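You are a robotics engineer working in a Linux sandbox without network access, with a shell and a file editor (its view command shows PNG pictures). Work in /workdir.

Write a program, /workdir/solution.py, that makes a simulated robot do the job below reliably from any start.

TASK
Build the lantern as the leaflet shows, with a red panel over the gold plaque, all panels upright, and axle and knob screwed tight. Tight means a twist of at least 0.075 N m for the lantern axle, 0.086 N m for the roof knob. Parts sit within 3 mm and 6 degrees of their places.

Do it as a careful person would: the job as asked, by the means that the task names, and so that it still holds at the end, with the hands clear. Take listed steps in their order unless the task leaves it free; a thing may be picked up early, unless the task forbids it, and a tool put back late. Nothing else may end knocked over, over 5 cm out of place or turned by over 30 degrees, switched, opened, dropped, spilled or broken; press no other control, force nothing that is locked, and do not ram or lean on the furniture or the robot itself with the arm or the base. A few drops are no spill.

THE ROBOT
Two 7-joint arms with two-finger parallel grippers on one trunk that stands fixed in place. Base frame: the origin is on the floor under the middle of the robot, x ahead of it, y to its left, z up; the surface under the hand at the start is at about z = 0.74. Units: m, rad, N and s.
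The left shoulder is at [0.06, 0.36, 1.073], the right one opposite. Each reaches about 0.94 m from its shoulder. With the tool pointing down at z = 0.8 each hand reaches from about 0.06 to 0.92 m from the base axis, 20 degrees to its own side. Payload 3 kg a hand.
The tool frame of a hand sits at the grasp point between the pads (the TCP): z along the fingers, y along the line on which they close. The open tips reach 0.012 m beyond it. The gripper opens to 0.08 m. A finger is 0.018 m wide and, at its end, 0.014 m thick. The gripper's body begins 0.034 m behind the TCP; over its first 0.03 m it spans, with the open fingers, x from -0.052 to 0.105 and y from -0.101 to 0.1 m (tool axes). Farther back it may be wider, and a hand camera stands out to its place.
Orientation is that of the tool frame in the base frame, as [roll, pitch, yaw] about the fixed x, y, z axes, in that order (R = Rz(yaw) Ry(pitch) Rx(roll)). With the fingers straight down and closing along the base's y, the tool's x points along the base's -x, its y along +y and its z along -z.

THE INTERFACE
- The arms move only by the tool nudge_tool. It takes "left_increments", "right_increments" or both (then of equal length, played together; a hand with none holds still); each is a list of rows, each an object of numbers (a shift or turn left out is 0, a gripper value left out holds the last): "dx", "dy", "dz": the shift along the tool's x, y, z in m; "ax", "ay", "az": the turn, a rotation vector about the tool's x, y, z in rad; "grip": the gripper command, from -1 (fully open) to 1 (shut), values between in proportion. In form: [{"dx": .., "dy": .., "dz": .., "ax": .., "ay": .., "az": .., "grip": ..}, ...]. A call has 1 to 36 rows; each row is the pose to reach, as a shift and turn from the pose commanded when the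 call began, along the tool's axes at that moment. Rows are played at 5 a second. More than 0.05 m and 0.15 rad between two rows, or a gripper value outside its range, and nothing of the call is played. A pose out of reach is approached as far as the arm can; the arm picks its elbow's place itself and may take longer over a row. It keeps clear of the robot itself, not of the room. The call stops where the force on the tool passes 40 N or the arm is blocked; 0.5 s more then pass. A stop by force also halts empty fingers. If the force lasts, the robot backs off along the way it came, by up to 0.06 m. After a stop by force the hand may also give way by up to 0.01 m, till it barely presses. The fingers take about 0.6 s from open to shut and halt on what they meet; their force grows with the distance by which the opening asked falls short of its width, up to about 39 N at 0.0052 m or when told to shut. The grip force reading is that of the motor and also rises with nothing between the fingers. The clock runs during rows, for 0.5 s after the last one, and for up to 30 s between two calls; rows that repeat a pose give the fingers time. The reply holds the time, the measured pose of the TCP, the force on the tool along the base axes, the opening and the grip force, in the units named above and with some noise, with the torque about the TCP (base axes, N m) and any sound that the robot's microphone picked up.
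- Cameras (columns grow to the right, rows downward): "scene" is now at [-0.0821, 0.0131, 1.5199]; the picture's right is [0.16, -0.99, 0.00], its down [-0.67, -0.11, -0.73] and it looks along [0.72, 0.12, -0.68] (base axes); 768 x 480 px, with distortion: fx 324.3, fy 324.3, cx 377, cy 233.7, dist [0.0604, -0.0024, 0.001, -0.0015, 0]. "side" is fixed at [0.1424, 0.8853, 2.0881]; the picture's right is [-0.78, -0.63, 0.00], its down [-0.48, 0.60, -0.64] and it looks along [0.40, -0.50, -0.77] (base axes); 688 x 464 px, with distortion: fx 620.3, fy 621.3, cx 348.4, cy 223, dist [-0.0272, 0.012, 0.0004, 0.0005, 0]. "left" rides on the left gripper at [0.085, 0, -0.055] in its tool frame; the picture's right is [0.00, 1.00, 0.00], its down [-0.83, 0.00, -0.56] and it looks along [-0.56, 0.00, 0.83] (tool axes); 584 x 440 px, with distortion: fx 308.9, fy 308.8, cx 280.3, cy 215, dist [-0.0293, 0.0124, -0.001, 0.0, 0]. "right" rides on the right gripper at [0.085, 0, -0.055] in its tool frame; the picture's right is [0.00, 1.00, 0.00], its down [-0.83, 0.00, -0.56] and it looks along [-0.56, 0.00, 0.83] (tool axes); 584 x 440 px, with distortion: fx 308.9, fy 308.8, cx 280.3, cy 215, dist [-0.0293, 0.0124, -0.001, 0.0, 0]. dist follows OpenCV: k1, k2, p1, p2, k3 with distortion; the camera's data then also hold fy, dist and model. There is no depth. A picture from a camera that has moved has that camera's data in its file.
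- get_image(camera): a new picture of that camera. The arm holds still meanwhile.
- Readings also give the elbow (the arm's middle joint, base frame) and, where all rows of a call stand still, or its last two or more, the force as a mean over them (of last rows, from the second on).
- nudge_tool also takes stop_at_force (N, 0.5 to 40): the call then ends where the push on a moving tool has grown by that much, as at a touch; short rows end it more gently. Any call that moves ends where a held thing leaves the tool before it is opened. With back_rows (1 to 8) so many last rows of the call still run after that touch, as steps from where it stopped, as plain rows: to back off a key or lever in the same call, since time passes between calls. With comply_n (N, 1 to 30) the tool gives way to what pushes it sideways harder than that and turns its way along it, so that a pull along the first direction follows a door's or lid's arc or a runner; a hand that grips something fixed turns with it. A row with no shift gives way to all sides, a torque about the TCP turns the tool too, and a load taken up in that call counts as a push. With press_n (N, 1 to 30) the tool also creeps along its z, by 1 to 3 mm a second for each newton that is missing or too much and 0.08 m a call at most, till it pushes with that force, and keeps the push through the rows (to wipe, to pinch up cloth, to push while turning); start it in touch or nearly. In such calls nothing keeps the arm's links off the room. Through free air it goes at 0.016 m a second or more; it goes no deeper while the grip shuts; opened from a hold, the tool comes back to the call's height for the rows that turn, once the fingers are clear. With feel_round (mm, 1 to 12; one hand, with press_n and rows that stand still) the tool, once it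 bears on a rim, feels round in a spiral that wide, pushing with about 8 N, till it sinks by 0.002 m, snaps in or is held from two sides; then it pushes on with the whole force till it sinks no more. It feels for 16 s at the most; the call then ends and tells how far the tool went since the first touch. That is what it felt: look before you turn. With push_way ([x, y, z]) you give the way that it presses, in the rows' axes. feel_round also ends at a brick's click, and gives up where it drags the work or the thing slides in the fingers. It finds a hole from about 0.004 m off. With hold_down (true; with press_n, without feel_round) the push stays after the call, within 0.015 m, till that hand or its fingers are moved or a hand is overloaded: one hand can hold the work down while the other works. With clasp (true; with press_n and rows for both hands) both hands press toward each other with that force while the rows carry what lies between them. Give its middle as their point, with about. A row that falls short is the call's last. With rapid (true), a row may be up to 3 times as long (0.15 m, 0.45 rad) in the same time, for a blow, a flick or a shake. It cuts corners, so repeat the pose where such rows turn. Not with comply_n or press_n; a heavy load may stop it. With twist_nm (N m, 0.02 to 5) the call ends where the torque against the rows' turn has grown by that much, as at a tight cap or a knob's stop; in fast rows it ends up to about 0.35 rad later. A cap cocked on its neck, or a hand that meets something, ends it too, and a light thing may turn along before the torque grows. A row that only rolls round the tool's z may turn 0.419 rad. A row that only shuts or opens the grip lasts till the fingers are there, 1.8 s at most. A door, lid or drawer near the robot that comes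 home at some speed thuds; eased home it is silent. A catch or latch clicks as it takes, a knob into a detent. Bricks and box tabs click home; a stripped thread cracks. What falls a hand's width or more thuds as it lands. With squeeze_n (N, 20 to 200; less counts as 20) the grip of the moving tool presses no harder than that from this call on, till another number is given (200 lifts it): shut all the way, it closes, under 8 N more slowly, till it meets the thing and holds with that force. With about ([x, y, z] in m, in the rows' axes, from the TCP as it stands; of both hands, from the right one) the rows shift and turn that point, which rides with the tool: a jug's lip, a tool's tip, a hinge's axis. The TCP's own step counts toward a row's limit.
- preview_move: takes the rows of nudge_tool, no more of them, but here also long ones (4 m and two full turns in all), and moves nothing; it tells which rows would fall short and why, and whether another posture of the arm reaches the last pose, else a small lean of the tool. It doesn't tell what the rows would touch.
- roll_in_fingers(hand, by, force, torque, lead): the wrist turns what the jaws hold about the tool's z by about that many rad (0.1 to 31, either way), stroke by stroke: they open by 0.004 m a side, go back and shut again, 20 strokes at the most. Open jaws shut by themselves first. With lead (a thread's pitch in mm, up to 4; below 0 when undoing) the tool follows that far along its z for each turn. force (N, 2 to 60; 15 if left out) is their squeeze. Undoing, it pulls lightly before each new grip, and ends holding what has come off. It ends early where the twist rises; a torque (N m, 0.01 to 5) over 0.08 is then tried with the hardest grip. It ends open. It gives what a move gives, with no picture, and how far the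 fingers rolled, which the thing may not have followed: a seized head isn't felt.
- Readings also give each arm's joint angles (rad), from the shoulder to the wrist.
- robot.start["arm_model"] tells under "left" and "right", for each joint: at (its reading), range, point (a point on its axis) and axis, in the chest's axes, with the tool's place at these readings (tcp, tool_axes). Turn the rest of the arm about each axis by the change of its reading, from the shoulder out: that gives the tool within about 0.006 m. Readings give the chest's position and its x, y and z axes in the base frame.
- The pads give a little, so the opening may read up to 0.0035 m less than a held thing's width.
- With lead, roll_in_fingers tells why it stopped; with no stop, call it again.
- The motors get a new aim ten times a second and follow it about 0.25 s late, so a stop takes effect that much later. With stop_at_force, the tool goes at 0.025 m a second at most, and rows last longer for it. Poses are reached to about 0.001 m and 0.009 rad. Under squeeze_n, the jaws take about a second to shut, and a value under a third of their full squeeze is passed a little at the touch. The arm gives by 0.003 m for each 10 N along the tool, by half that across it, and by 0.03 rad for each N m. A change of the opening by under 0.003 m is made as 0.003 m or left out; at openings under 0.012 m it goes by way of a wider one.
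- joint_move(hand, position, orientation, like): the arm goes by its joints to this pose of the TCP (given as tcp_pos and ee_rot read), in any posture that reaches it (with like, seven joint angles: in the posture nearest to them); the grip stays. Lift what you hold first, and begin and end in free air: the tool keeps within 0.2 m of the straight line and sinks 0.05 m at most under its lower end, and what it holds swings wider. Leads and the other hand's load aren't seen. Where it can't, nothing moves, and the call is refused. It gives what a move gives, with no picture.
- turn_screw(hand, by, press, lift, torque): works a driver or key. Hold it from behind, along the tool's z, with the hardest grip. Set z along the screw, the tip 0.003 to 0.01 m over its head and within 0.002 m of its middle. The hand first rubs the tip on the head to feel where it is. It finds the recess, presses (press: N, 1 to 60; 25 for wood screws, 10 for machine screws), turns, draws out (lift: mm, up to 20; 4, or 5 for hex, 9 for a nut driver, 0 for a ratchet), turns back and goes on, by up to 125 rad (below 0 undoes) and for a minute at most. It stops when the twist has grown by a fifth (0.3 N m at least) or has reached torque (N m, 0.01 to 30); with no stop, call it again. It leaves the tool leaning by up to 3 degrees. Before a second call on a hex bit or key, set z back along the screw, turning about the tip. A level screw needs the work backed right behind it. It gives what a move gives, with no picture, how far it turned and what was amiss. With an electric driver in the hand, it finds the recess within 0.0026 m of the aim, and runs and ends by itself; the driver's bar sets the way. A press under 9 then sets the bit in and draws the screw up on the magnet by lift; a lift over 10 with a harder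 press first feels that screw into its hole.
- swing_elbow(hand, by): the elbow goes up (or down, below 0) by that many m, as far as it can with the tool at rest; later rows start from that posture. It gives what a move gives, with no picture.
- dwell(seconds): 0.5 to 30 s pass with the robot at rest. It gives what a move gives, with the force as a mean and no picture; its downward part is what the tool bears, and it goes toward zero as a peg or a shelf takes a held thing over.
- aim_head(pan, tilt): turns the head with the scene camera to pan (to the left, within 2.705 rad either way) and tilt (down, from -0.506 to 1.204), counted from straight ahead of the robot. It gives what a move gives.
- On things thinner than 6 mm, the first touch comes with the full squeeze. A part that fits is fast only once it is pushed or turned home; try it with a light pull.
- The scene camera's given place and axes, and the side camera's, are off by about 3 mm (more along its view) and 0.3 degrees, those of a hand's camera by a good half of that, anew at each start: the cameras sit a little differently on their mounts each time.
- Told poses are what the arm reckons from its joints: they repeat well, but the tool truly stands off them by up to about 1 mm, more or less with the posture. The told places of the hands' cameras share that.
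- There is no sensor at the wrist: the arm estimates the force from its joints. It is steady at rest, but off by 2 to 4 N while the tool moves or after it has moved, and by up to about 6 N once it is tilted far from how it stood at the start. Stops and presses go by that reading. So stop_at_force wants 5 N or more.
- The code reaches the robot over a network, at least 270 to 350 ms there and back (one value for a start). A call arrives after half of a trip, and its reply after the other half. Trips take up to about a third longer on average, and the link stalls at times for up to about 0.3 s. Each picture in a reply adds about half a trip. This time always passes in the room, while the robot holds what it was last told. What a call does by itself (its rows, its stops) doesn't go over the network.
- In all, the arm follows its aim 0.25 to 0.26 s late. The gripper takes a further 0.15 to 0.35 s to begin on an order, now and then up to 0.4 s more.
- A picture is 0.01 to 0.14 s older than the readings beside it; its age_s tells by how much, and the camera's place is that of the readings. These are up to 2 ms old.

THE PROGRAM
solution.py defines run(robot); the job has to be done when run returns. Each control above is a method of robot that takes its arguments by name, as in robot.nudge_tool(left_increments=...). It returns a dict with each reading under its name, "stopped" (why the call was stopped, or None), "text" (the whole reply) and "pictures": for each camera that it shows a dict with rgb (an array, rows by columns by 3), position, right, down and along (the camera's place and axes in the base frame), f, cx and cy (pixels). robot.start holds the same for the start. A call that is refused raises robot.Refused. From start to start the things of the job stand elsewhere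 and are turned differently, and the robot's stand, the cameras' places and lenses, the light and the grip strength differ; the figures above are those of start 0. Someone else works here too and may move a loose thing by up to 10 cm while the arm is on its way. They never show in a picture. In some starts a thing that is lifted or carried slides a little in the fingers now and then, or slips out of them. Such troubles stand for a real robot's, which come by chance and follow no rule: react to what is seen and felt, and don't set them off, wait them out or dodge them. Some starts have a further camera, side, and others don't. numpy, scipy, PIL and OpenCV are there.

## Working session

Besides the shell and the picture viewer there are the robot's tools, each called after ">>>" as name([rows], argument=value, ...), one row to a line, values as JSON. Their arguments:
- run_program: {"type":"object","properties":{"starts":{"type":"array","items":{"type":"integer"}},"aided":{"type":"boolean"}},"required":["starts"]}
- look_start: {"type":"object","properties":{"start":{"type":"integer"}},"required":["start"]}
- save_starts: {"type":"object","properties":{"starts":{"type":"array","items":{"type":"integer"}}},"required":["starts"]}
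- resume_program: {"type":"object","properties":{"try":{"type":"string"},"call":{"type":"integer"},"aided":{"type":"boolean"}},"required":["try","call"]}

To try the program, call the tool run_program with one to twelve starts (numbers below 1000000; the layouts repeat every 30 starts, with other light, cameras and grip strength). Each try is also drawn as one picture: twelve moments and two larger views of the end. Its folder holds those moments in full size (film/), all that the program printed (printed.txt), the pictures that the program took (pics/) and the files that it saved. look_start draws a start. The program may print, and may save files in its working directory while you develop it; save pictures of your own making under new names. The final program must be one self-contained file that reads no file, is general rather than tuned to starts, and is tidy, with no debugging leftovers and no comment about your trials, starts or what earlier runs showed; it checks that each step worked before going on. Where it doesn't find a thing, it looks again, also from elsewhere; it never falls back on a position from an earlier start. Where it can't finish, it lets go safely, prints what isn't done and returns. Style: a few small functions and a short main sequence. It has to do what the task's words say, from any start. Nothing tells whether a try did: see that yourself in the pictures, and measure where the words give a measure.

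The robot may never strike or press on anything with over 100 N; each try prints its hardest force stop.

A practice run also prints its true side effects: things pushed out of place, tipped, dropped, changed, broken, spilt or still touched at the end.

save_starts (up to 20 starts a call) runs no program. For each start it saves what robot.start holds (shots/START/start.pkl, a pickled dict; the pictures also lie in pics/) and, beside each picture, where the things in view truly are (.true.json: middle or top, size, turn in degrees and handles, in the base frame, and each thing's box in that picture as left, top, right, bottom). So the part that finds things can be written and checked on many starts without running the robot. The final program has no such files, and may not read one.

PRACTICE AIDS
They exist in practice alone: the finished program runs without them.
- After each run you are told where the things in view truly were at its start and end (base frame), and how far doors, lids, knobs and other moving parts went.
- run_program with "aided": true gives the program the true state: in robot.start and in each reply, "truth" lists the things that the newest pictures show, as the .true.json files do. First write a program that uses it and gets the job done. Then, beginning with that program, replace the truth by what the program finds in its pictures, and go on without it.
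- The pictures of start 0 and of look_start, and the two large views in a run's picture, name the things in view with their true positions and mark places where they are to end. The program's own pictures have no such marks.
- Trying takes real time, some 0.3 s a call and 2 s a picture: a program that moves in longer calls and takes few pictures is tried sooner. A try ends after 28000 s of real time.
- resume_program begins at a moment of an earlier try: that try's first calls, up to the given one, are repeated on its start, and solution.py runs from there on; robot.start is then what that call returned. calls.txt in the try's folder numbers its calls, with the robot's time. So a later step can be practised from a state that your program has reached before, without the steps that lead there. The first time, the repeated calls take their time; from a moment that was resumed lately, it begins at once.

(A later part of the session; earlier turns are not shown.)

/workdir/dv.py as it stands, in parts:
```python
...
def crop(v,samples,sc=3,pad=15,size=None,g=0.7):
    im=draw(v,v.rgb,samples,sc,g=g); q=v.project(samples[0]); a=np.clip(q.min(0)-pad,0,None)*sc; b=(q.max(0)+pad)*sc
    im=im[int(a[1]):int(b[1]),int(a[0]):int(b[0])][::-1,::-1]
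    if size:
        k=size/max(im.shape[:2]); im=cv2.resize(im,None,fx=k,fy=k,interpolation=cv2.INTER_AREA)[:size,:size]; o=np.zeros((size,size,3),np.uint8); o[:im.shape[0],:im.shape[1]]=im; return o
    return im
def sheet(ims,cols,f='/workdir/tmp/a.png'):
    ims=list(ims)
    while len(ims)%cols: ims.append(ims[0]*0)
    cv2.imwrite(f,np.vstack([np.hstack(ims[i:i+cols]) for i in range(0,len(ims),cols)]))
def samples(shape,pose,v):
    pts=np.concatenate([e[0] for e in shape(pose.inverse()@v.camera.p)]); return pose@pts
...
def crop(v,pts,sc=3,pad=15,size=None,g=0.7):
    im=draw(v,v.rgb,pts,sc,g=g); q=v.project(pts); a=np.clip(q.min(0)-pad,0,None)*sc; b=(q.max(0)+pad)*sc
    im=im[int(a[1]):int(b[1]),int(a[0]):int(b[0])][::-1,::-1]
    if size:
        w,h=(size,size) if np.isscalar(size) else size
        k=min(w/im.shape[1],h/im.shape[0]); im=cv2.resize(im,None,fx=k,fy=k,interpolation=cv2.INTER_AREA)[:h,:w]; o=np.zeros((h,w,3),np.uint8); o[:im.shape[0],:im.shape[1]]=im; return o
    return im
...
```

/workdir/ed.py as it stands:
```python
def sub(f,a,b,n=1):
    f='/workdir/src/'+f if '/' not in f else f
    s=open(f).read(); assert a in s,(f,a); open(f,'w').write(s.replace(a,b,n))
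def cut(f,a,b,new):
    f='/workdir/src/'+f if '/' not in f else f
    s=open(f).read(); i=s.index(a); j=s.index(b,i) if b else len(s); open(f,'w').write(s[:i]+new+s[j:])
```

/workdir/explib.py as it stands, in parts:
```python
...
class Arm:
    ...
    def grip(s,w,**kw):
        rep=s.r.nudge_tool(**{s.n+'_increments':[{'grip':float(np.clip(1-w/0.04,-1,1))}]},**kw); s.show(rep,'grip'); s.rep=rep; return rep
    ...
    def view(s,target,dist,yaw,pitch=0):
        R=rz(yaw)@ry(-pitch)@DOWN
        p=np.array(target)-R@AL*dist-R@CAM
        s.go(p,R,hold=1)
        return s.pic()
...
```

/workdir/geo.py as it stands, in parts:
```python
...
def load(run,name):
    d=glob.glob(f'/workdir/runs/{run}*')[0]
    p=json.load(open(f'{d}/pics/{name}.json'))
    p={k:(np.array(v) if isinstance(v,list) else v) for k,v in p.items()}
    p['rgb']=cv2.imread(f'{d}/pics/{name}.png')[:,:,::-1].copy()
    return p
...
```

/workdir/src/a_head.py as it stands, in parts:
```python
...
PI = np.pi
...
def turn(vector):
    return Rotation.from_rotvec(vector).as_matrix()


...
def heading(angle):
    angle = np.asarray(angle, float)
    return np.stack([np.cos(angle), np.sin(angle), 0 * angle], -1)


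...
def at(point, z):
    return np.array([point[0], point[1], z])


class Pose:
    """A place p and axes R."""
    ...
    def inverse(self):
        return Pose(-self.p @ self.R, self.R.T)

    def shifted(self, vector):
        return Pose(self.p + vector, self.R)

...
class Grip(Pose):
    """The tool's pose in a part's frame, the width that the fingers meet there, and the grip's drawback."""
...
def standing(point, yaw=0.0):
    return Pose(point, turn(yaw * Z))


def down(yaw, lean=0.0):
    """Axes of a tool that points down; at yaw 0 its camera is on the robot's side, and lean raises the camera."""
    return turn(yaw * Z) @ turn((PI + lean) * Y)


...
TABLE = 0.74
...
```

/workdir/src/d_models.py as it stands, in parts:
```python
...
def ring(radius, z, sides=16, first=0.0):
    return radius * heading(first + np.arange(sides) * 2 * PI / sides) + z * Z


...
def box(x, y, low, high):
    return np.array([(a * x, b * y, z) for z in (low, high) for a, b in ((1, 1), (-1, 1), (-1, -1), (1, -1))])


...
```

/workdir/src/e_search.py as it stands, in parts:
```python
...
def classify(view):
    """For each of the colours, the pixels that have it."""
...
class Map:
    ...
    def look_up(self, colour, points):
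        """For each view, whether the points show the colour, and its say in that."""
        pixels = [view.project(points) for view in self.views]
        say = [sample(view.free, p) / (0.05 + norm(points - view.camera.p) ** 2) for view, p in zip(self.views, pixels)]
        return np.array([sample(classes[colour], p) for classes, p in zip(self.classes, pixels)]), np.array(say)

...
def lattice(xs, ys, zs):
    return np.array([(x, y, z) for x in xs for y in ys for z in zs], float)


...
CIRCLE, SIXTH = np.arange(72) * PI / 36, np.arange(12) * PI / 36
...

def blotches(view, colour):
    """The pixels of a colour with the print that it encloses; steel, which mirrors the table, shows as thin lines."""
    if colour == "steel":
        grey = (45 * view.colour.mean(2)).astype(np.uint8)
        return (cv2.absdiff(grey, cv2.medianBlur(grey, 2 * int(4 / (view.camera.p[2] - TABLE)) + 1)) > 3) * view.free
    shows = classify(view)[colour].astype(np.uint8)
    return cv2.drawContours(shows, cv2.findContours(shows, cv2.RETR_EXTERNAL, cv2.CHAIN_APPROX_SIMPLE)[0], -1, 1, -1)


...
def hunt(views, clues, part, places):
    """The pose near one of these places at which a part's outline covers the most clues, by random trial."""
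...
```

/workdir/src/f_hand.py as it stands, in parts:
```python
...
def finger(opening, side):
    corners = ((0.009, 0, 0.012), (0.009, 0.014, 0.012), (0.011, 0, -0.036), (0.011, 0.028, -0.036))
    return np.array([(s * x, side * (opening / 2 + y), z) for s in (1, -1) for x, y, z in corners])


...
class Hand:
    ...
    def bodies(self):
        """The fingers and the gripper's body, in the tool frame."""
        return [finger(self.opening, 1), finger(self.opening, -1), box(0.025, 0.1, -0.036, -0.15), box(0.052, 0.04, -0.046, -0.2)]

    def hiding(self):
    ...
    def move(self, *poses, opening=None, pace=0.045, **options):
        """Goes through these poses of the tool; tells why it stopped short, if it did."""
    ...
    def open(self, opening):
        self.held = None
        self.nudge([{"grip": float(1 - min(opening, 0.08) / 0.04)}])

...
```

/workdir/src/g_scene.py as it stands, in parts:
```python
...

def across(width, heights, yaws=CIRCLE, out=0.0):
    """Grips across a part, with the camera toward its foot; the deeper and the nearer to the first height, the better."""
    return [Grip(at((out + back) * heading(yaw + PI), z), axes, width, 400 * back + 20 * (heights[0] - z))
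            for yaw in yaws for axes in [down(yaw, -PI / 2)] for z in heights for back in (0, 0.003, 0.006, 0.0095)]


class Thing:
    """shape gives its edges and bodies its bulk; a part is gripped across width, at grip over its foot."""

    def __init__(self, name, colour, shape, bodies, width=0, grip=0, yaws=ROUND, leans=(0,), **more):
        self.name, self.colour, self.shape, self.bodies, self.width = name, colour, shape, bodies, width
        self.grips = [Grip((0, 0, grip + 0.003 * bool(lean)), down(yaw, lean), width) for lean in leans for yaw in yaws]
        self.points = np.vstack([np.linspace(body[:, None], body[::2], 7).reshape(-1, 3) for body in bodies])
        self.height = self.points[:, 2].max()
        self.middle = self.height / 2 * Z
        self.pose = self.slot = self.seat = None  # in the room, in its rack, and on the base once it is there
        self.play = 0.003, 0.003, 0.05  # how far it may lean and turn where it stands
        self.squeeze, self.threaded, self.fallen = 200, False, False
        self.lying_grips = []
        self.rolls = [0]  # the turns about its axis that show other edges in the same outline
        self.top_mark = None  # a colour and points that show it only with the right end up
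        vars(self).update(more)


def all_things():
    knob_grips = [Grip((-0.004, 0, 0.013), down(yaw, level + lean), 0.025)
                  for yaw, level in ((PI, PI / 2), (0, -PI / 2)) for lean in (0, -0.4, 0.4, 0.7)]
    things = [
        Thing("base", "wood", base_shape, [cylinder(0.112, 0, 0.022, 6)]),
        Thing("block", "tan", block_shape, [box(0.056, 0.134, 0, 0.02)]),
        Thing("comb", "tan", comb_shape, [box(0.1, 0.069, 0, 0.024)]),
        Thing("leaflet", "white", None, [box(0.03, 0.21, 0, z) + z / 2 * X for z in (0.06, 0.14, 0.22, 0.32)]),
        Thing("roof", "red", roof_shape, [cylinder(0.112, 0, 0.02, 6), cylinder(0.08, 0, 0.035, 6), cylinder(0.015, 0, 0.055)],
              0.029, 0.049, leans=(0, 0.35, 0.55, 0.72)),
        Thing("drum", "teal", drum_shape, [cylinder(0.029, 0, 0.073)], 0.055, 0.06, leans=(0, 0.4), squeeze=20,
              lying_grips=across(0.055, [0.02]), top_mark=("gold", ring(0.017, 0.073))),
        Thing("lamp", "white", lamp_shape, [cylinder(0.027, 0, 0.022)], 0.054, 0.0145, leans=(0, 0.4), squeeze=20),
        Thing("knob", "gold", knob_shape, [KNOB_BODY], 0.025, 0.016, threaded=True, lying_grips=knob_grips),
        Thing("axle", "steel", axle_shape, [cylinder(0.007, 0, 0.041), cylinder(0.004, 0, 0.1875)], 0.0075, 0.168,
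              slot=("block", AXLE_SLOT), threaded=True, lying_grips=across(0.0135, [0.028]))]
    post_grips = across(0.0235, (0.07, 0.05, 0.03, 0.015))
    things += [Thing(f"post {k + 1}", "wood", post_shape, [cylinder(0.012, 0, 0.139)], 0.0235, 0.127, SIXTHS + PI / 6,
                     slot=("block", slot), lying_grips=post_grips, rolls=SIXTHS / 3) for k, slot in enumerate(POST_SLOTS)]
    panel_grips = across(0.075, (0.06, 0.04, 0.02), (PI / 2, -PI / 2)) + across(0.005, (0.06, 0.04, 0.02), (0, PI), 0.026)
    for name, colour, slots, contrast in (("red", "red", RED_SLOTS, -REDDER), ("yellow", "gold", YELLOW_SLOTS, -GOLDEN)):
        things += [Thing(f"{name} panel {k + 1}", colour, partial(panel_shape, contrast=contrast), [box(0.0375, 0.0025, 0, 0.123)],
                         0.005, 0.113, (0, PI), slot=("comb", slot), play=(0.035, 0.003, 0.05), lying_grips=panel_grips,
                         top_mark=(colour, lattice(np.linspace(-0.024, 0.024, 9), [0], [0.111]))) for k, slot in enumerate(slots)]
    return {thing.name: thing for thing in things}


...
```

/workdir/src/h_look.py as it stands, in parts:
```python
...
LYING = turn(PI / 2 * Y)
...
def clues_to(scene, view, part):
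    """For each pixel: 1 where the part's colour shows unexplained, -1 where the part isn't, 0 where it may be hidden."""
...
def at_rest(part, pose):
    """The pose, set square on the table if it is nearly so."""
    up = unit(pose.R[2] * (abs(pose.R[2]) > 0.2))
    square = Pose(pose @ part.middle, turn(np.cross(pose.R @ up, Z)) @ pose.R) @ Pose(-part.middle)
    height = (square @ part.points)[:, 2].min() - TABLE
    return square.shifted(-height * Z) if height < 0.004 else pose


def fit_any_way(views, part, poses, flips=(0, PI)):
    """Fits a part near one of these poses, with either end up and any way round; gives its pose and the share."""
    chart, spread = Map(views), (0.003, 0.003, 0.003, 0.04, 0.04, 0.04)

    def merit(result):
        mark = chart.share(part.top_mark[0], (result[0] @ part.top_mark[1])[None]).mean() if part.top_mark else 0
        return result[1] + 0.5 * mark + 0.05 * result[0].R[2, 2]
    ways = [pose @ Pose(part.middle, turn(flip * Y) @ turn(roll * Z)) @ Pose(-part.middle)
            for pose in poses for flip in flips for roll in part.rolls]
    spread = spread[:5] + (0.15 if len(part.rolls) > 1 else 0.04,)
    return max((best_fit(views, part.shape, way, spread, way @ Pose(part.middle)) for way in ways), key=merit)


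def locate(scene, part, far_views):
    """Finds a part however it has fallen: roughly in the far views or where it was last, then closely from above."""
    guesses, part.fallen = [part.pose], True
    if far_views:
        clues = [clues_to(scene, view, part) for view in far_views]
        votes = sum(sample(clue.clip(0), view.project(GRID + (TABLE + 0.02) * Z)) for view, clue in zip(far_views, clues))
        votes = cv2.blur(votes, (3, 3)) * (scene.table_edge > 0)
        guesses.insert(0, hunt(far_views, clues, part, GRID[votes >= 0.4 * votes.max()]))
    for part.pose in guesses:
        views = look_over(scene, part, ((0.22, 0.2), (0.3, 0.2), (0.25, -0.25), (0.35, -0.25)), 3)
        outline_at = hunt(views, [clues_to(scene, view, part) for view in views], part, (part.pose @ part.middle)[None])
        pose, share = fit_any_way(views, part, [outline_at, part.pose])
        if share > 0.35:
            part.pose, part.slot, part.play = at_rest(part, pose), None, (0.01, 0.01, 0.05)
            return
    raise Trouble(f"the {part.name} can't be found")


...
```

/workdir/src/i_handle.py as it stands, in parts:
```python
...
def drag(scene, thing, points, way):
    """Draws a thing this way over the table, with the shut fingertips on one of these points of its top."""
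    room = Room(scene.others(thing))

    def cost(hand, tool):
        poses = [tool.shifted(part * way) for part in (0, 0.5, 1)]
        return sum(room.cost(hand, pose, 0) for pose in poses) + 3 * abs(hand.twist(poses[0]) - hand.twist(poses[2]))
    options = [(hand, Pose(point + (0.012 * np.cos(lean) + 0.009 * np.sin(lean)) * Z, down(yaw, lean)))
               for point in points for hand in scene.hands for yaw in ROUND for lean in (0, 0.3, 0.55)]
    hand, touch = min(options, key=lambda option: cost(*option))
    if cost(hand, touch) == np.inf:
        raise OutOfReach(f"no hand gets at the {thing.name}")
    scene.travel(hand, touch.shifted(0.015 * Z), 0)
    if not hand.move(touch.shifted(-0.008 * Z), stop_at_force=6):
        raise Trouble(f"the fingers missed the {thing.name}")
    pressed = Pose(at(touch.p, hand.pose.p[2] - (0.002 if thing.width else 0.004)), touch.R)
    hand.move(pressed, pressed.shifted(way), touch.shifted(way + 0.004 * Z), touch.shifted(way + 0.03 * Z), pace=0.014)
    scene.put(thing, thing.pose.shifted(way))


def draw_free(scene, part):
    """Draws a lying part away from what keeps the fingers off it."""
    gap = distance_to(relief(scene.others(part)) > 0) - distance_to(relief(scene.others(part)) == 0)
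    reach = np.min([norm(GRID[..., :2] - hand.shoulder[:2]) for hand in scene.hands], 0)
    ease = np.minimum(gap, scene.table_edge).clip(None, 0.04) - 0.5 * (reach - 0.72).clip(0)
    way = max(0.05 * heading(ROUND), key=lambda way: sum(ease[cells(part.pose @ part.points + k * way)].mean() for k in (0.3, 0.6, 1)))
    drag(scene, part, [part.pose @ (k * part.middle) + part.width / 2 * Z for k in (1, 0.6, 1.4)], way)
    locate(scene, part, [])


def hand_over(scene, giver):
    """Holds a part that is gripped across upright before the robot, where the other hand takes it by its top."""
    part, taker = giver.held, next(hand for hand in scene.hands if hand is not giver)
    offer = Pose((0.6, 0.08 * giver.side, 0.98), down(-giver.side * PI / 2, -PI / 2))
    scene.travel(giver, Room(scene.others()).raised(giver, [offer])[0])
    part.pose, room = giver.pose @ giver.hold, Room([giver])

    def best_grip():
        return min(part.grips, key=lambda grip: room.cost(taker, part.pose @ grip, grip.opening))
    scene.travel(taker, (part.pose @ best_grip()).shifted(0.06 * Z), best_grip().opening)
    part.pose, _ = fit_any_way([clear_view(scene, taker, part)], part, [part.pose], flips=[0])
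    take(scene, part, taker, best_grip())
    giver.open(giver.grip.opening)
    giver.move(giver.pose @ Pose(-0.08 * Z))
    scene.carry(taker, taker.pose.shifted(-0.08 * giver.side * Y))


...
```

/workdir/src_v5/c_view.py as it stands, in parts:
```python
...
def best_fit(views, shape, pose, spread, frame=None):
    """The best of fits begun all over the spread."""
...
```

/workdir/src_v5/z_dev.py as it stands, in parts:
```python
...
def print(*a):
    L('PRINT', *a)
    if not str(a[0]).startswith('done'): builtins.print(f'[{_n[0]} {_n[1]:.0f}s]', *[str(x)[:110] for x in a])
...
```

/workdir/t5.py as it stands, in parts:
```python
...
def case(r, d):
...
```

```bash
cd /workdir && grep -v pic runs/026_start60/log.txt | grep -E '^\[[0-9]+ [0-9]+s\] (\[|taker|giver|PRINT)' | cut -c1-200; cat t_plan.py | head -40
```

```text
[4 14s] [-0.941, 1.724, 1.529, 2.288, -0.417, 0.23, -1.288] [0.3099, 0.5629, 1.021] [0.0018 0.0047 0.0009]
[6 21s] taker gap [ 0.0003 -0.0001  0.0004]
[9 29s] taker gap [ 0.     -0.0007  0.0005]
[11 31s] giver gap [-0.0004 -0.0008  0.0008]
[14 38s] [-2.539, 0.799, 2.361, 2.435, -0.543, 1.374, 0.12] [-0.06, 0.513, 1.335]
[18 55s] [-0.461, 1.471, 1.482, 2.077, -0.25, -0.428, -1.257] [0.3791, 0.427, 1.0972] [-0.001   0.0047 -0.0049]
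[20 62s] taker gap [ 0.     -0.0003 -0.0008]
[23 69s] taker gap [-0.0003  0.0006 -0.0002]
[25 71s] giver gap [-0.0001 -0.0002  0.001 ]
[28 79s] [-2.527, 0.803, 2.354, 2.428, -0.548, 1.375, 0.119] [-0.0593, 0.515, 1.335]
[33 96s] [2.201, -1.611, -1.6, 2.304, -0.108, 0.208, -1.506] [0.3131, -0.5661, 1.058] [ 0.0014 -0.0061 -0.0064]
[35 103s] taker gap [0.0009 0.0001 0.0003]
[38 111s] taker gap [ 0.     -0.0006  0.0004]
[40 113s] giver gap [0.0003 0.     0.0001]
[43 120s] [0.038, -0.579, -0.354, 2.475, -0.202, 1.218, -0.19] [-0.0471, -0.3929, 1.3801]
[47 136s] [-0.463, 1.616, 1.559, 1.644, -2.843, -0.026, 1.227] [0.379, -0.4269, 1.0579] [ 0.006  -0.0001  0.0002]
[49 143s] taker gap [-0.0007  0.0002 -0.0001]
[52 150s] taker gap [ 0.0007  0.0006 -0.0003]
[54 153s] giver gap [ 0.0002  0.0002 -0.0002]
[57 160s] [-2.285, 1.016, 2.229, 2.403, -0.737, 1.529, 0.288] [-0.0488, -0.5861, 1.2832]
exec(open('t_search.py').read().split("if __name__")[0])
class Fake:
    def __init__(s,n): s.start=pickle.load(open(f'shots/{n}/start.pkl','rb'))
def setup(n):
    sc=Scene(Fake(n)); ch=Map(views_start(n)); find_table(sc,ch); T=truth(n); th=sc.things
    tp=lambda t:standing(at(t['centre'],TABLE),np.radians(t['yaw']))
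    b=tp(T('base')[0]); sc.put(sc.base,Pose(b@(0,.004,0),b.R)); th['roof'].pose=tp(T('lantern roof')[0])
    y=np.radians(T('post')[0]['yaw']); sc.put(th['block'],standing(at(np.mean([t['centre'] for t in T('post')],0)-.0325*heading(y+PI/2),TABLE),y))
    sc.put(th['comb'],standing(at(np.mean([t['centre'] for t in T('silk')],0),TABLE),np.radians(T('silk')[0]['yaw'])))
    for k in('drum','leaflet','lamp','knob'):
        allowed=(sc.table_edge>0)&(relief(sc.others())==0)
        if k in('drum','lamp') and T(k): th[k].pose=tp(T(k)[0]); continue
        P,score=ch.search(*LOOKS[k][:2],allowed); th[k].pose=P
        if score<LOOKS[k][2]: print(n,'weak',k,round(score,2),P.p)
    th['knob'].pose=Pose(th['knob'].pose.p+.0122*Z,turn(n*Z)@LYING)
    return sc
def P(sc,part,places,grips=None):
    try: h,g,p=sc.plan(part,places,grips)
    except Trouble: return f' {part.name}:FAIL',None
    r=Room(sc.others(part)); w=part.width+.018; c=max(r.cost(h,part.pose@g,w),r.cost(h,p@g,w)); lean=np.arccos(-(part.pose@g).R[2,2].clip(-1,1))
    return (f' {part.name}:{h.name[0]}{c:.0f}'+(f'/{lean:.1f}' if lean>.05 else '') if c>LIM or lean>.05 else ''),p
LIM=4
ims=[]
for n in (map(int,sys.argv[1:]) if sys.argv[1:] else range(30)):
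    t=time.time(); sc=setup(n); th=sc.things; here=sc.base.pose.p; goal=working_spot(sc); line=f'{n} move {norm((goal-here)[:2]):.2f} reach {max(norm((goal-h.shoulder)[:2]) for h in sc.hands):.3f}'
    def pic():
        im=np.dstack([(sc.table_edge>0)*90+sc.bare*60]*3).astype(np.uint8); h=relief(sc.others()); im[h>0]=np.c_[(h[h>0]-.74)*1200,255-(h[h>0]-.74)*1200,0*h[h>0]+80].clip(0,255); return im
    im0=pic()
    if norm((goal-here)[:2])>.015:
        off=distance_to_way(here,goal)
        for k in('drum','lamp','knob'):
            part=th[k]
            if off[cells(part.pose.p[None])]<.155:
                l,p=P(sc,part,same_way_up(part,free_spots(sc,part,off>.19)),top_grips(part)); line+=' park '+k[0]+l
                if p: part.pose=p
        sc.put(sc.base,Pose(goal,sc.base.pose.R))
    im=pic(); im[im0[...,2]==80]//=2; im[(im0[...,2]==80)]+=np.uint8([0,0,120]); ims.append(cv2.putText(im[20:200,30:-30][::-1,::-1].copy(),str(n),(3,18),0,.6,(255,255,255),2))
    def do(part,seats,final=None):
        global line
        l,p=P(sc,part,[sc.base.pose@s for s in seats]); line+=l; seat=sc.base.pose.inverse()@p if p else seats[0]
```

```bash
cd /workdir && python - <<'E'
from ed import *
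cut('g_scene.py','def across(','class Thing','''def across(width, heights, yaws=CIRCLE, out=0.0):
    """Grips across a part, best deep and at the first height; low on a tall part the camera may be toward the top."""
    ways = [(z, yaw, -1) for z in heights for yaw in yaws] + [(z, yaw, 1) for z in heights for yaw in yaws if z < 0.03 < heights[0]]
    return [Grip(at(-(out + back) * heading(yaw), z), down(yaw + PI * (up > 0), up * PI / 2), width, 400 * back + 20 * (heights[0] - z) + up + 1)
            for z, yaw, up in ways for back in (0, 0.003, 0.006, 0.0095)]


''')
sub('g_scene.py','across(0.0235, (0.07, 0.05, 0.03, 0.015))','across(0.0235, (0.07, 0.05, 0.028, 0.015))')
sub('g_scene.py','across(0.0135, [0.028])','across(0.0135, (0.031, 0.02))')
sub('f_hand.py','''        return [finger(self.opening, 1), finger(self.opening, -1), box(0.025, 0.1, -0.036, -0.15), box(0.052, 0.04, -0.046, -0.2)]''',
'''        return [finger(self.opening, 1), finger(self.opening, -1),
                box(0.025, 0.1, -0.036, -0.15), box(0.052, 0.04, -0.046, -0.2), box(0.054, 0.014, -0.05, -0.09) + 0.054 * X]''')
sub('f_hand.py','''"""The fingers and the gripper's body, in the tool frame."""''','''"""The fingers, the gripper's body and the camera, in the tool frame."""''')
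sub('i_handle.py','''    offer = Pose((0.6, 0.08 * giver.side, 0.98), down(-giver.side * PI / 2, -PI / 2))
''','''    lean = giver.grip.R[2, 0] * PI / 2
    offer = Pose((0.6, 0.08 * giver.side, 0.98), down(giver.side * lean, lean))
''')
sub('h_look.py','''    spread = spread[:5] + (0.15 if len(part.rolls) > 1 else 0.04,)
    return max((best_fit(views, part.shape, way, spread, way @ Pose(part.middle)) for way in ways), key=merit)
''','''    spread = spread[:5] + (0.15 if len(part.rolls) > 1 else 0.04,)
    pose, share = max((best_fit(views, part.shape, way, spread, way @ Pose(part.middle)) for way in ways), key=merit)
    for _ in range(2):
        pose, share = best_fit(views, part.shape, pose, spread, pose @ Pose(part.middle))
    return pose, share
''')
E
time python t5.py 'post|red|yellow' 60 61 62 63 65 66 68 69; python t5.py 'drum|lamp' 60 61 62 63 65 66 68 69
```

```text
60 19 post 4 share 0.76 flip 0.68 tilt 0/0 err [2. 0. 2.] [0.8 0.5 0.5] l [0.    0.    0.127] w0.0235 lean 0.00 6s
60 53 yellow panel 1 share 0.69 flip 0.70 tilt 0/6 err [ 5. -1. -7.] [ 2.1 -1.9 -7.5] r [0.    0.    0.113] w0.005 lean 0.00 2s
60 90 post 1 share 0.74 flip 0.57 tilt 14/14 err [-1.  1. -8.] [-0.6  0.3 -0.8] l [0.    0.    0.127] w0.0235 lean 0.24 6s
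61 19 post 3 share 0.67 flip 0.51 tilt 95/90 err [-2. -1. -5.] [ -1.4   0.7 -10.5] l [0.0046 0.0039 0.015 ] w0.0235 lean 0.09 7s
61 52 yellow panel 0 share 0.92 flip 0.95 tilt 90/90 err [-0. -0.  0.] [-0.2  0.4  0.5] r [-0.      0.0095  0.02  ] w0.075 lean 0.00 3s
62 19 post 4 share 0.69 flip 0.64 tilt 0/0 err [1. 1. 1.] [-0.1  0.9  0.5] l [0.    0.    0.127] w0.0235 lean 0.00 6s
62 53 yellow panel 2 share 0.69 flip 0.67 tilt 5/6 err [ 1.  2. -4.] [ 0.7  1.4 -1.4] r [0.    0.    0.113] w0.005 lean 0.09 2s
62 86 post 0 share 0.78 flip 0.62 tilt 99/104 err [ 1.  2. -8.] [ 1.  -0.9 -4.7] l [ 0.0078 -0.0054  0.07  ] w0.0235 lean 0.57 7s
63 19 post 0 share 0.75 flip 0.67 tilt 90/90 err [0. 2. 0.] [ 0.3 -2.6 -0. ] NO GRIP 7s
63 38 red panel 0 share 0.69 flip 0.78 tilt 90/90 err [-2. -0. -0.] [-0.9 -0.4 -0.5] l [-0.026 -0.     0.04 ] w0.005 lean 0.00 2s
63 57 yellow panel 1 share 0.89 flip 0.87 tilt 90/90 err [-0. -0.  0.] [-0.4 -0.9 -0.5] NO GRIP 2s
63 90 post 4 share 0.77 flip 0.63 tilt 90/90 err [-1.  3. -0.] [ 0.4 -1.7 -0.3] l [-0.0008 -0.0029  0.015 ] w0.0235 lean 0.03 7s
65 52 yellow panel 0 share 0.93 flip 0.99 tilt 90/90 err [-1. -1.  1.] [-1.2  0.   0.5] NO GRIP 3s
65 84 post 4 share 0.85 flip 0.62 tilt 90/90 err [-3. -3.  1.] [-0.5  0.4 -0.2] l [-0.    0.    0.07] w0.0235 lean 0.01 7s
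68 19 post 3 share 0.91 flip 0.59 tilt 90/90 err [ 1. -2.  0.] [-0.2 -0.   0. ] l [ 0.   -0.    0.05] w0.0235 lean 0.00 7s
68 39 red panel 0 share 0.85 flip 0.82 tilt 90/90 err [ 1.  0. -2.] [-0.4  0.1 -0.2] NO GRIP 3s
68 59 yellow panel 1 share 0.94 flip 0.92 tilt 90/90 err [-0.  0.  1.] [ 0.4 -0.3  0.5] r [-0.      0.0095  0.06  ] w0.075 lean 0.00 2s
68 89 post 1 share 0.16 flip 0.12 tilt 107/75 err [ 36. -27.  73.] [ 39.6 -25.3  72.9] r [0.   0.   0.07] w0.0235 lean 0.31 7s
69 19 post 3 share 0.83 flip 0.62 tilt 90/97 err [-0. -1. -5.] [-0.7 -0.5 -8. ] r [-0.     0.     0.028] w0.0235 lean 0.01 7s
69 39 red panel 1 share 0.80 flip 0.85 tilt 73/6 err [ 46.  70. -43.] [ 46.5  71.3 -48.3] NO GRIP 3s
69 64 yellow panel 2 share 0.75 flip 0.73 tilt 6/6 err [-0. -1. -5.] [ 0.4 -3.5 -1.7] r [0.    0.    0.113] w0.005 lean 0.11 2s
60 109 lamp share 0.76 flip 0.60 tilt 0/0 err [-1.  2.  5.] [-0.5  1.4  1. ] l [0.     0.     0.0145] w0.054 lean 0.00 2s
61 103 drum share 0.20 flip 0.21 tilt 0/90 err [-2. -3. 10.] [1.8 0.2 9.5] r [0.   0.   0.06] w0.055 lean 0.00 2s
65 102 drum share 0.21 flip 0.25 tilt 0/83 err [-2. -4.  5.] [-0.8 -2.9  4.5] l [0.   0.   0.06] w0.055 lean 0.00 2s
68 107 drum share 0.67 flip 0.68 tilt 90/90 err [6. 6. 2.] [1.4 1.2 2. ] r [0.0048 0.0082 0.02  ] w0.055 lean 0.52 3s
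real	0m58.109s
user	1m44.137s
sys	0m0.757s
```

View /workdir/tmp/a.png

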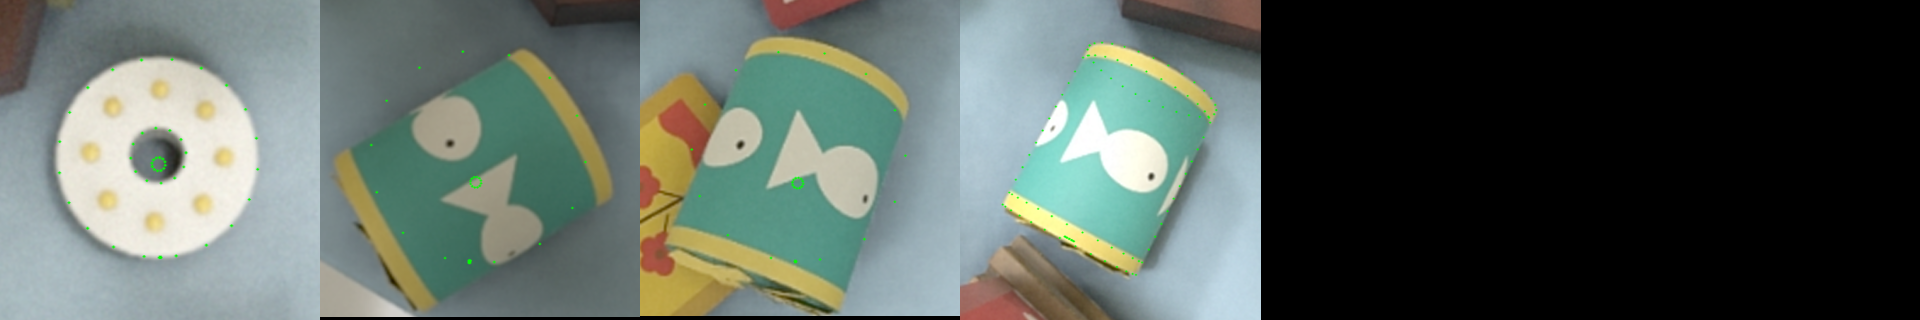

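```bash
cd /workdir && python - <<'E'
from ed import *
sub('e_search.py','''    shows = classify(view)[colour].astype(np.uint8)
''','''    shows = sum(map(classify(view).get, colour.split())).astype(np.uint8)
''')
sub('e_search.py','The pixels of a colour with the print that it encloses','The pixels of these colours with the print that they enclose')
sub('g_scene.py','Thing("drum", "teal",','Thing("drum", "teal gold white",')
E
cat > t7.py <<'E'
from t5 import *
ims=[]
for r in (61,65,68):
    d=[d for d in json.load(open(f'runs/025_start{r}/drops.json')) if d['part']=='drum'][0]
    sc,far,close=case(r,d); part=sc.things['drum']; c0=np.array(d['new'][0]['centre']); part.pose=standing(at(c0,TABLE)); part.fallen=True
    out=hunt(close,[clues_to(sc,v,part) for v in close],part,c0[None]+.01)
    P,share=fit_any_way(close,part,[out]); P=at_rest(part,P); print(r,share,P.R[:,2],(P@part.middle-c0)*1e3)
    for v in close+far: ims.append(crop(v,np.vstack([samples(part.shape,P,v),P@ring(.002,0,12)]),pad=12,size=400,sc=5))
sheet(ims,4)
E
python t7.py
```

```text
61 0.09227087843197365 [-0.8006  0.1783  0.572 ] [-18.0847  -2.3425  45.2045]
65 0.2188865991157514 [-0.3406  0.6171  0.7093] [-7.8637 16.8441 70.7367]
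68 0.667003385959952 [ 0.6728  0.7398 -0.    ] [1.3683 1.1612 2.0001]
```

View /workdir/tmp/a.png

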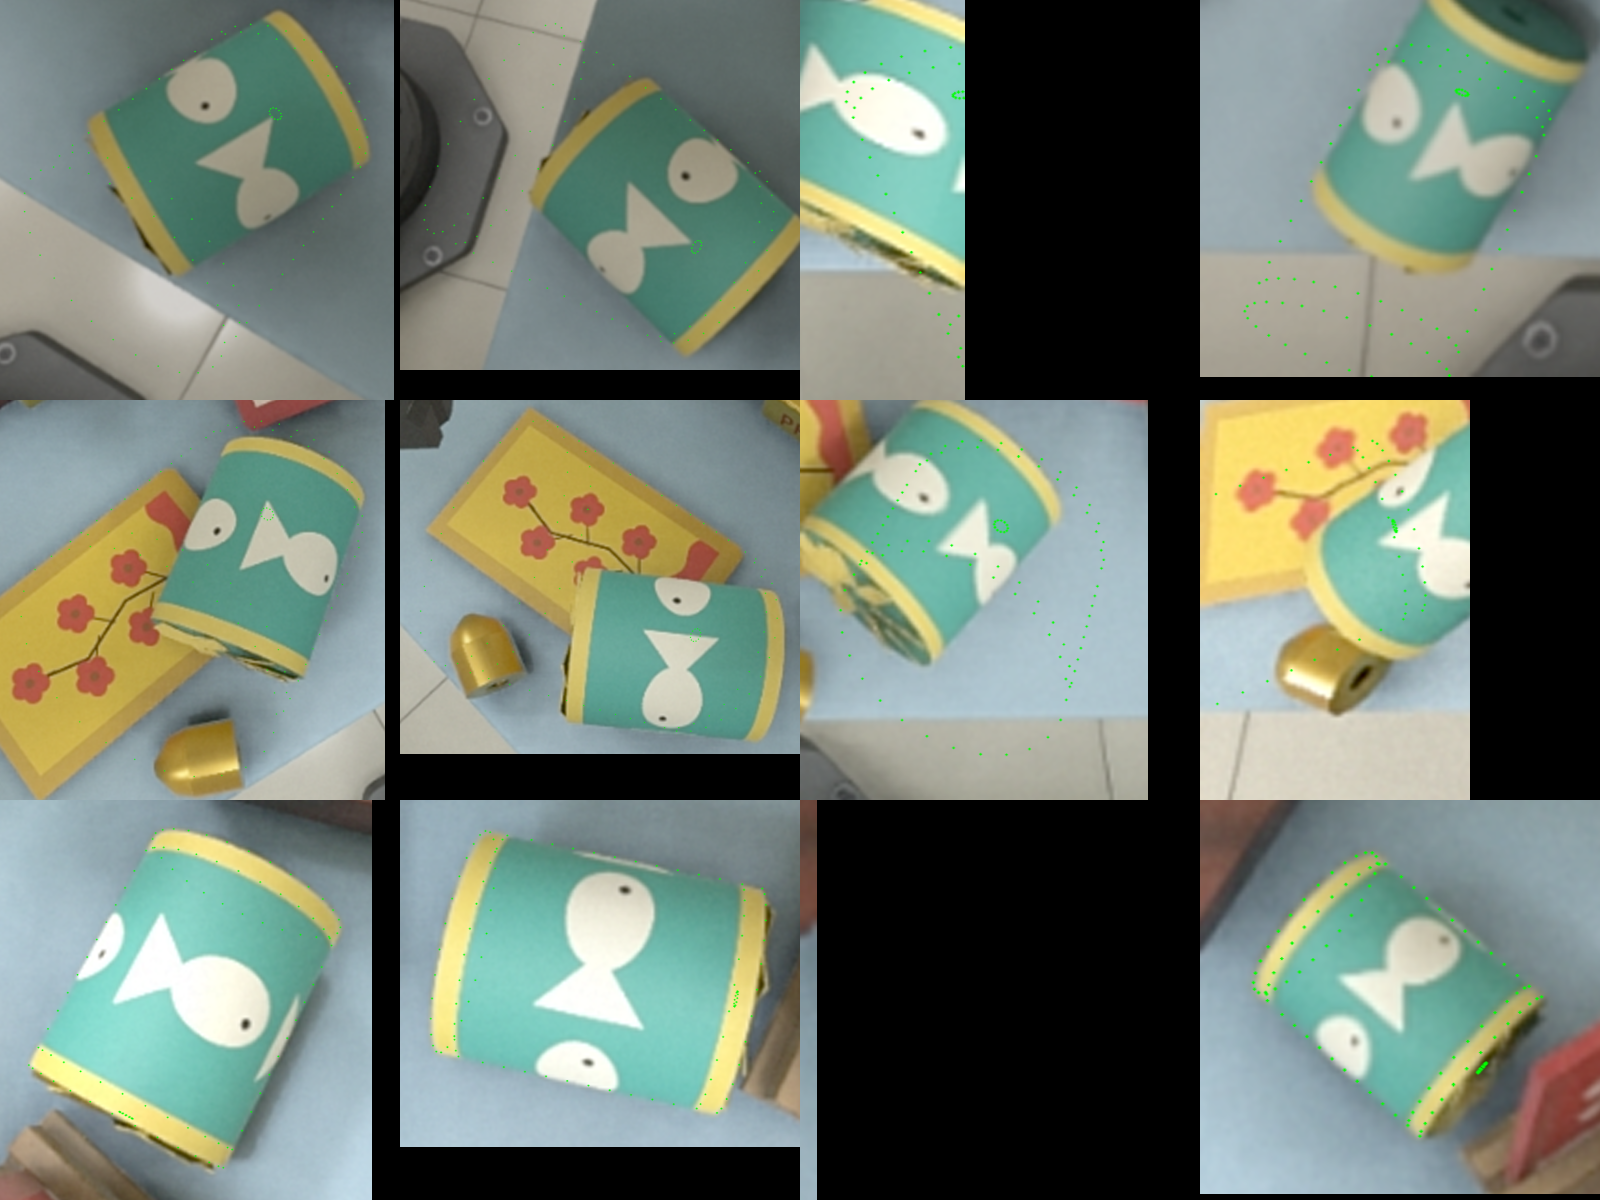

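```bash
cd /workdir && python - <<'E'
from ed import *
sub('e_search.py','''    shows = sum(map(classify(view).get, colour.split())).astype(np.uint8)
''','''    shows = classify(view)[colour].astype(np.uint8)
''')
sub('e_search.py','The pixels of these colours with the print that they enclose','The pixels of a colour with the print that it encloses')
sub('g_scene.py','Thing("drum", "teal gold white",','Thing("drum", "teal",')
sub('g_scene.py','top_mark=("gold", ring(0.017, 0.073))','top_mark=vanes_mark')
sub('g_scene.py','top_mark=(colour, lattice(np.linspace(-0.024, 0.024, 9), [0], [0.111]))) for','top_mark=partial(plain_mark, colour)) for')
sub('g_scene.py','''  # a colour and points that show it only with the right end up''','''  # tells how well pictures bear out which end is its top''')
sub('e_search.py','''def blotches(''','''def plain_mark(colour, chart, pose):
    """A panel is plain at its top and has a wavy band at its foot."""
    return chart.share(colour, (pose @ lattice(np.linspace(-0.024, 0.024, 9), [0], [0.111]))[None]).mean()


def vanes_mark(chart, pose):
    """The drum has vanes at its top and is plain at its foot."""
    shows, say = chart.look_up("teal", (pose @ ring(0.017, 0.07))[None])
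    facing = [(pose.inverse() @ view.camera.p)[2] > 0.09 for view in chart.views]
    return 2 * ((0.55 - shows) * say)[facing].sum() / (say.sum() + 0.05)


def blotches(''')
sub('h_look.py','''        mark = chart.share(part.top_mark[0], (result[0] @ part.top_mark[1])[None]).mean() if part.top_mark else 0
        return result[1] + 0.5 * mark + 0.05 * result[0].R[2, 2]
''','''        return result[1] + 0.05 * result[0].R[2, 2] + (0.5 * part.top_mark(chart, result[0]) if part.top_mark else 0)
''')
sub('h_look.py','''        pose, share = fit_any_way(views, part, [outline_at, part.pose])
''','''        pose, share = fit_any_way(views, part, [outline_at, part.pose] + rests(part, outline_at @ part.middle))
''')
sub('h_look.py','''def fit_any_way(views''','''def rests(part, middle):
    """The ways in which a stubby part, whose outline tells little, may stand or lie at this point."""
    turns = [np.eye(3)] + [turn(a * Z) @ LYING for a in CIRCLE[:36:2]] if part.height < 0.1 else []
    return [at_rest(part, Pose(at(middle, TABLE), R) @ Pose(-part.middle)) for R in turns]


def fit_any_way(views''')
sub('i_handle.py','''    drag(scene, part, [part.pose @ (k * part.middle) + part.width / 2 * Z for k in (1, 0.6, 1.4)], way)
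''','''    rise = (part.points.max(0) / abs(part.pose.R[2]).clip(0.001))[:2].min()
    drag(scene, part, [part.pose @ (k * part.middle) + rise * Z for k in (1, 0.6, 1.4)], way)
''')
sub('i_handle.py','hand.move(touch.shifted(-0.008 * Z), stop_at_force=6)','hand.move(touch.shifted(-0.012 * Z), stop_at_force=6)')
E
sed -i 's/fit_any_way(close,part,\[out\])/fit_any_way(close,part,[out]+rests(part,out@part.middle))/' t5.py t7.py; sed -i 's/P,share=fit_any_way(close,part,\(.*\)); P=at_rest(part,P); print/P,share=fit_any_way(close+far,part,\1); P=at_rest(part,P); print/' t7.py; time python t7.py;  python t5.py 'drum|lamp|knob' 60 61 62 63 65 66 68 69; python t7.py
```

```text
61 0.5899461866194343 [-0.8704  0.4924 -0.    ] [-1.1566  1.4828  2.0001]
65 0.6586102551904818 [-0.6314  0.7754  0.0004] [-2.4365  1.4284 -2.9865]
68 0.6750808332326973 [-0.6732 -0.7394  0.    ] [-1.0401 -1.751   2.0001]
60 109 lamp share 0.80 flip 0.53 tilt 0/0 err [-1.  2.  5.] [-0.1  1.5  1. ] l [0.     0.     0.0145] w0.054 lean 0.00 7s
61 103 drum share 0.69 flip 0.65 tilt 90/90 err [-2. -3. 10.] [-1.1  1.6  2. ] r [-0.   -0.    0.02] w0.055 lean 0.00 8s
65 102 drum share 0.69 flip 0.70 tilt 90/83 err [-2. -4.  5.] [ 0.2 -1.3 -3. ] l [ 0.   -0.    0.02] w0.055 lean 0.00 9s
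68 107 drum share 0.68 flip 0.67 tilt 90/90 err [6. 6. 2.] [-1.1 -1.7  2. ] NO GRIP 8s
61 0.5899461866194343 [-0.8704  0.4924 -0.    ] [-1.1566  1.4828  2.0001]
65 0.6586102551904818 [-0.6314  0.7754  0.0004] [-2.4365  1.4284 -2.9865]
68 0.6750808332326973 [-0.6732 -0.7394  0.    ] [-1.0401 -1.751   2.0001]
real	0m43.620s
user	0m43.432s
sys	0m0.175s
```

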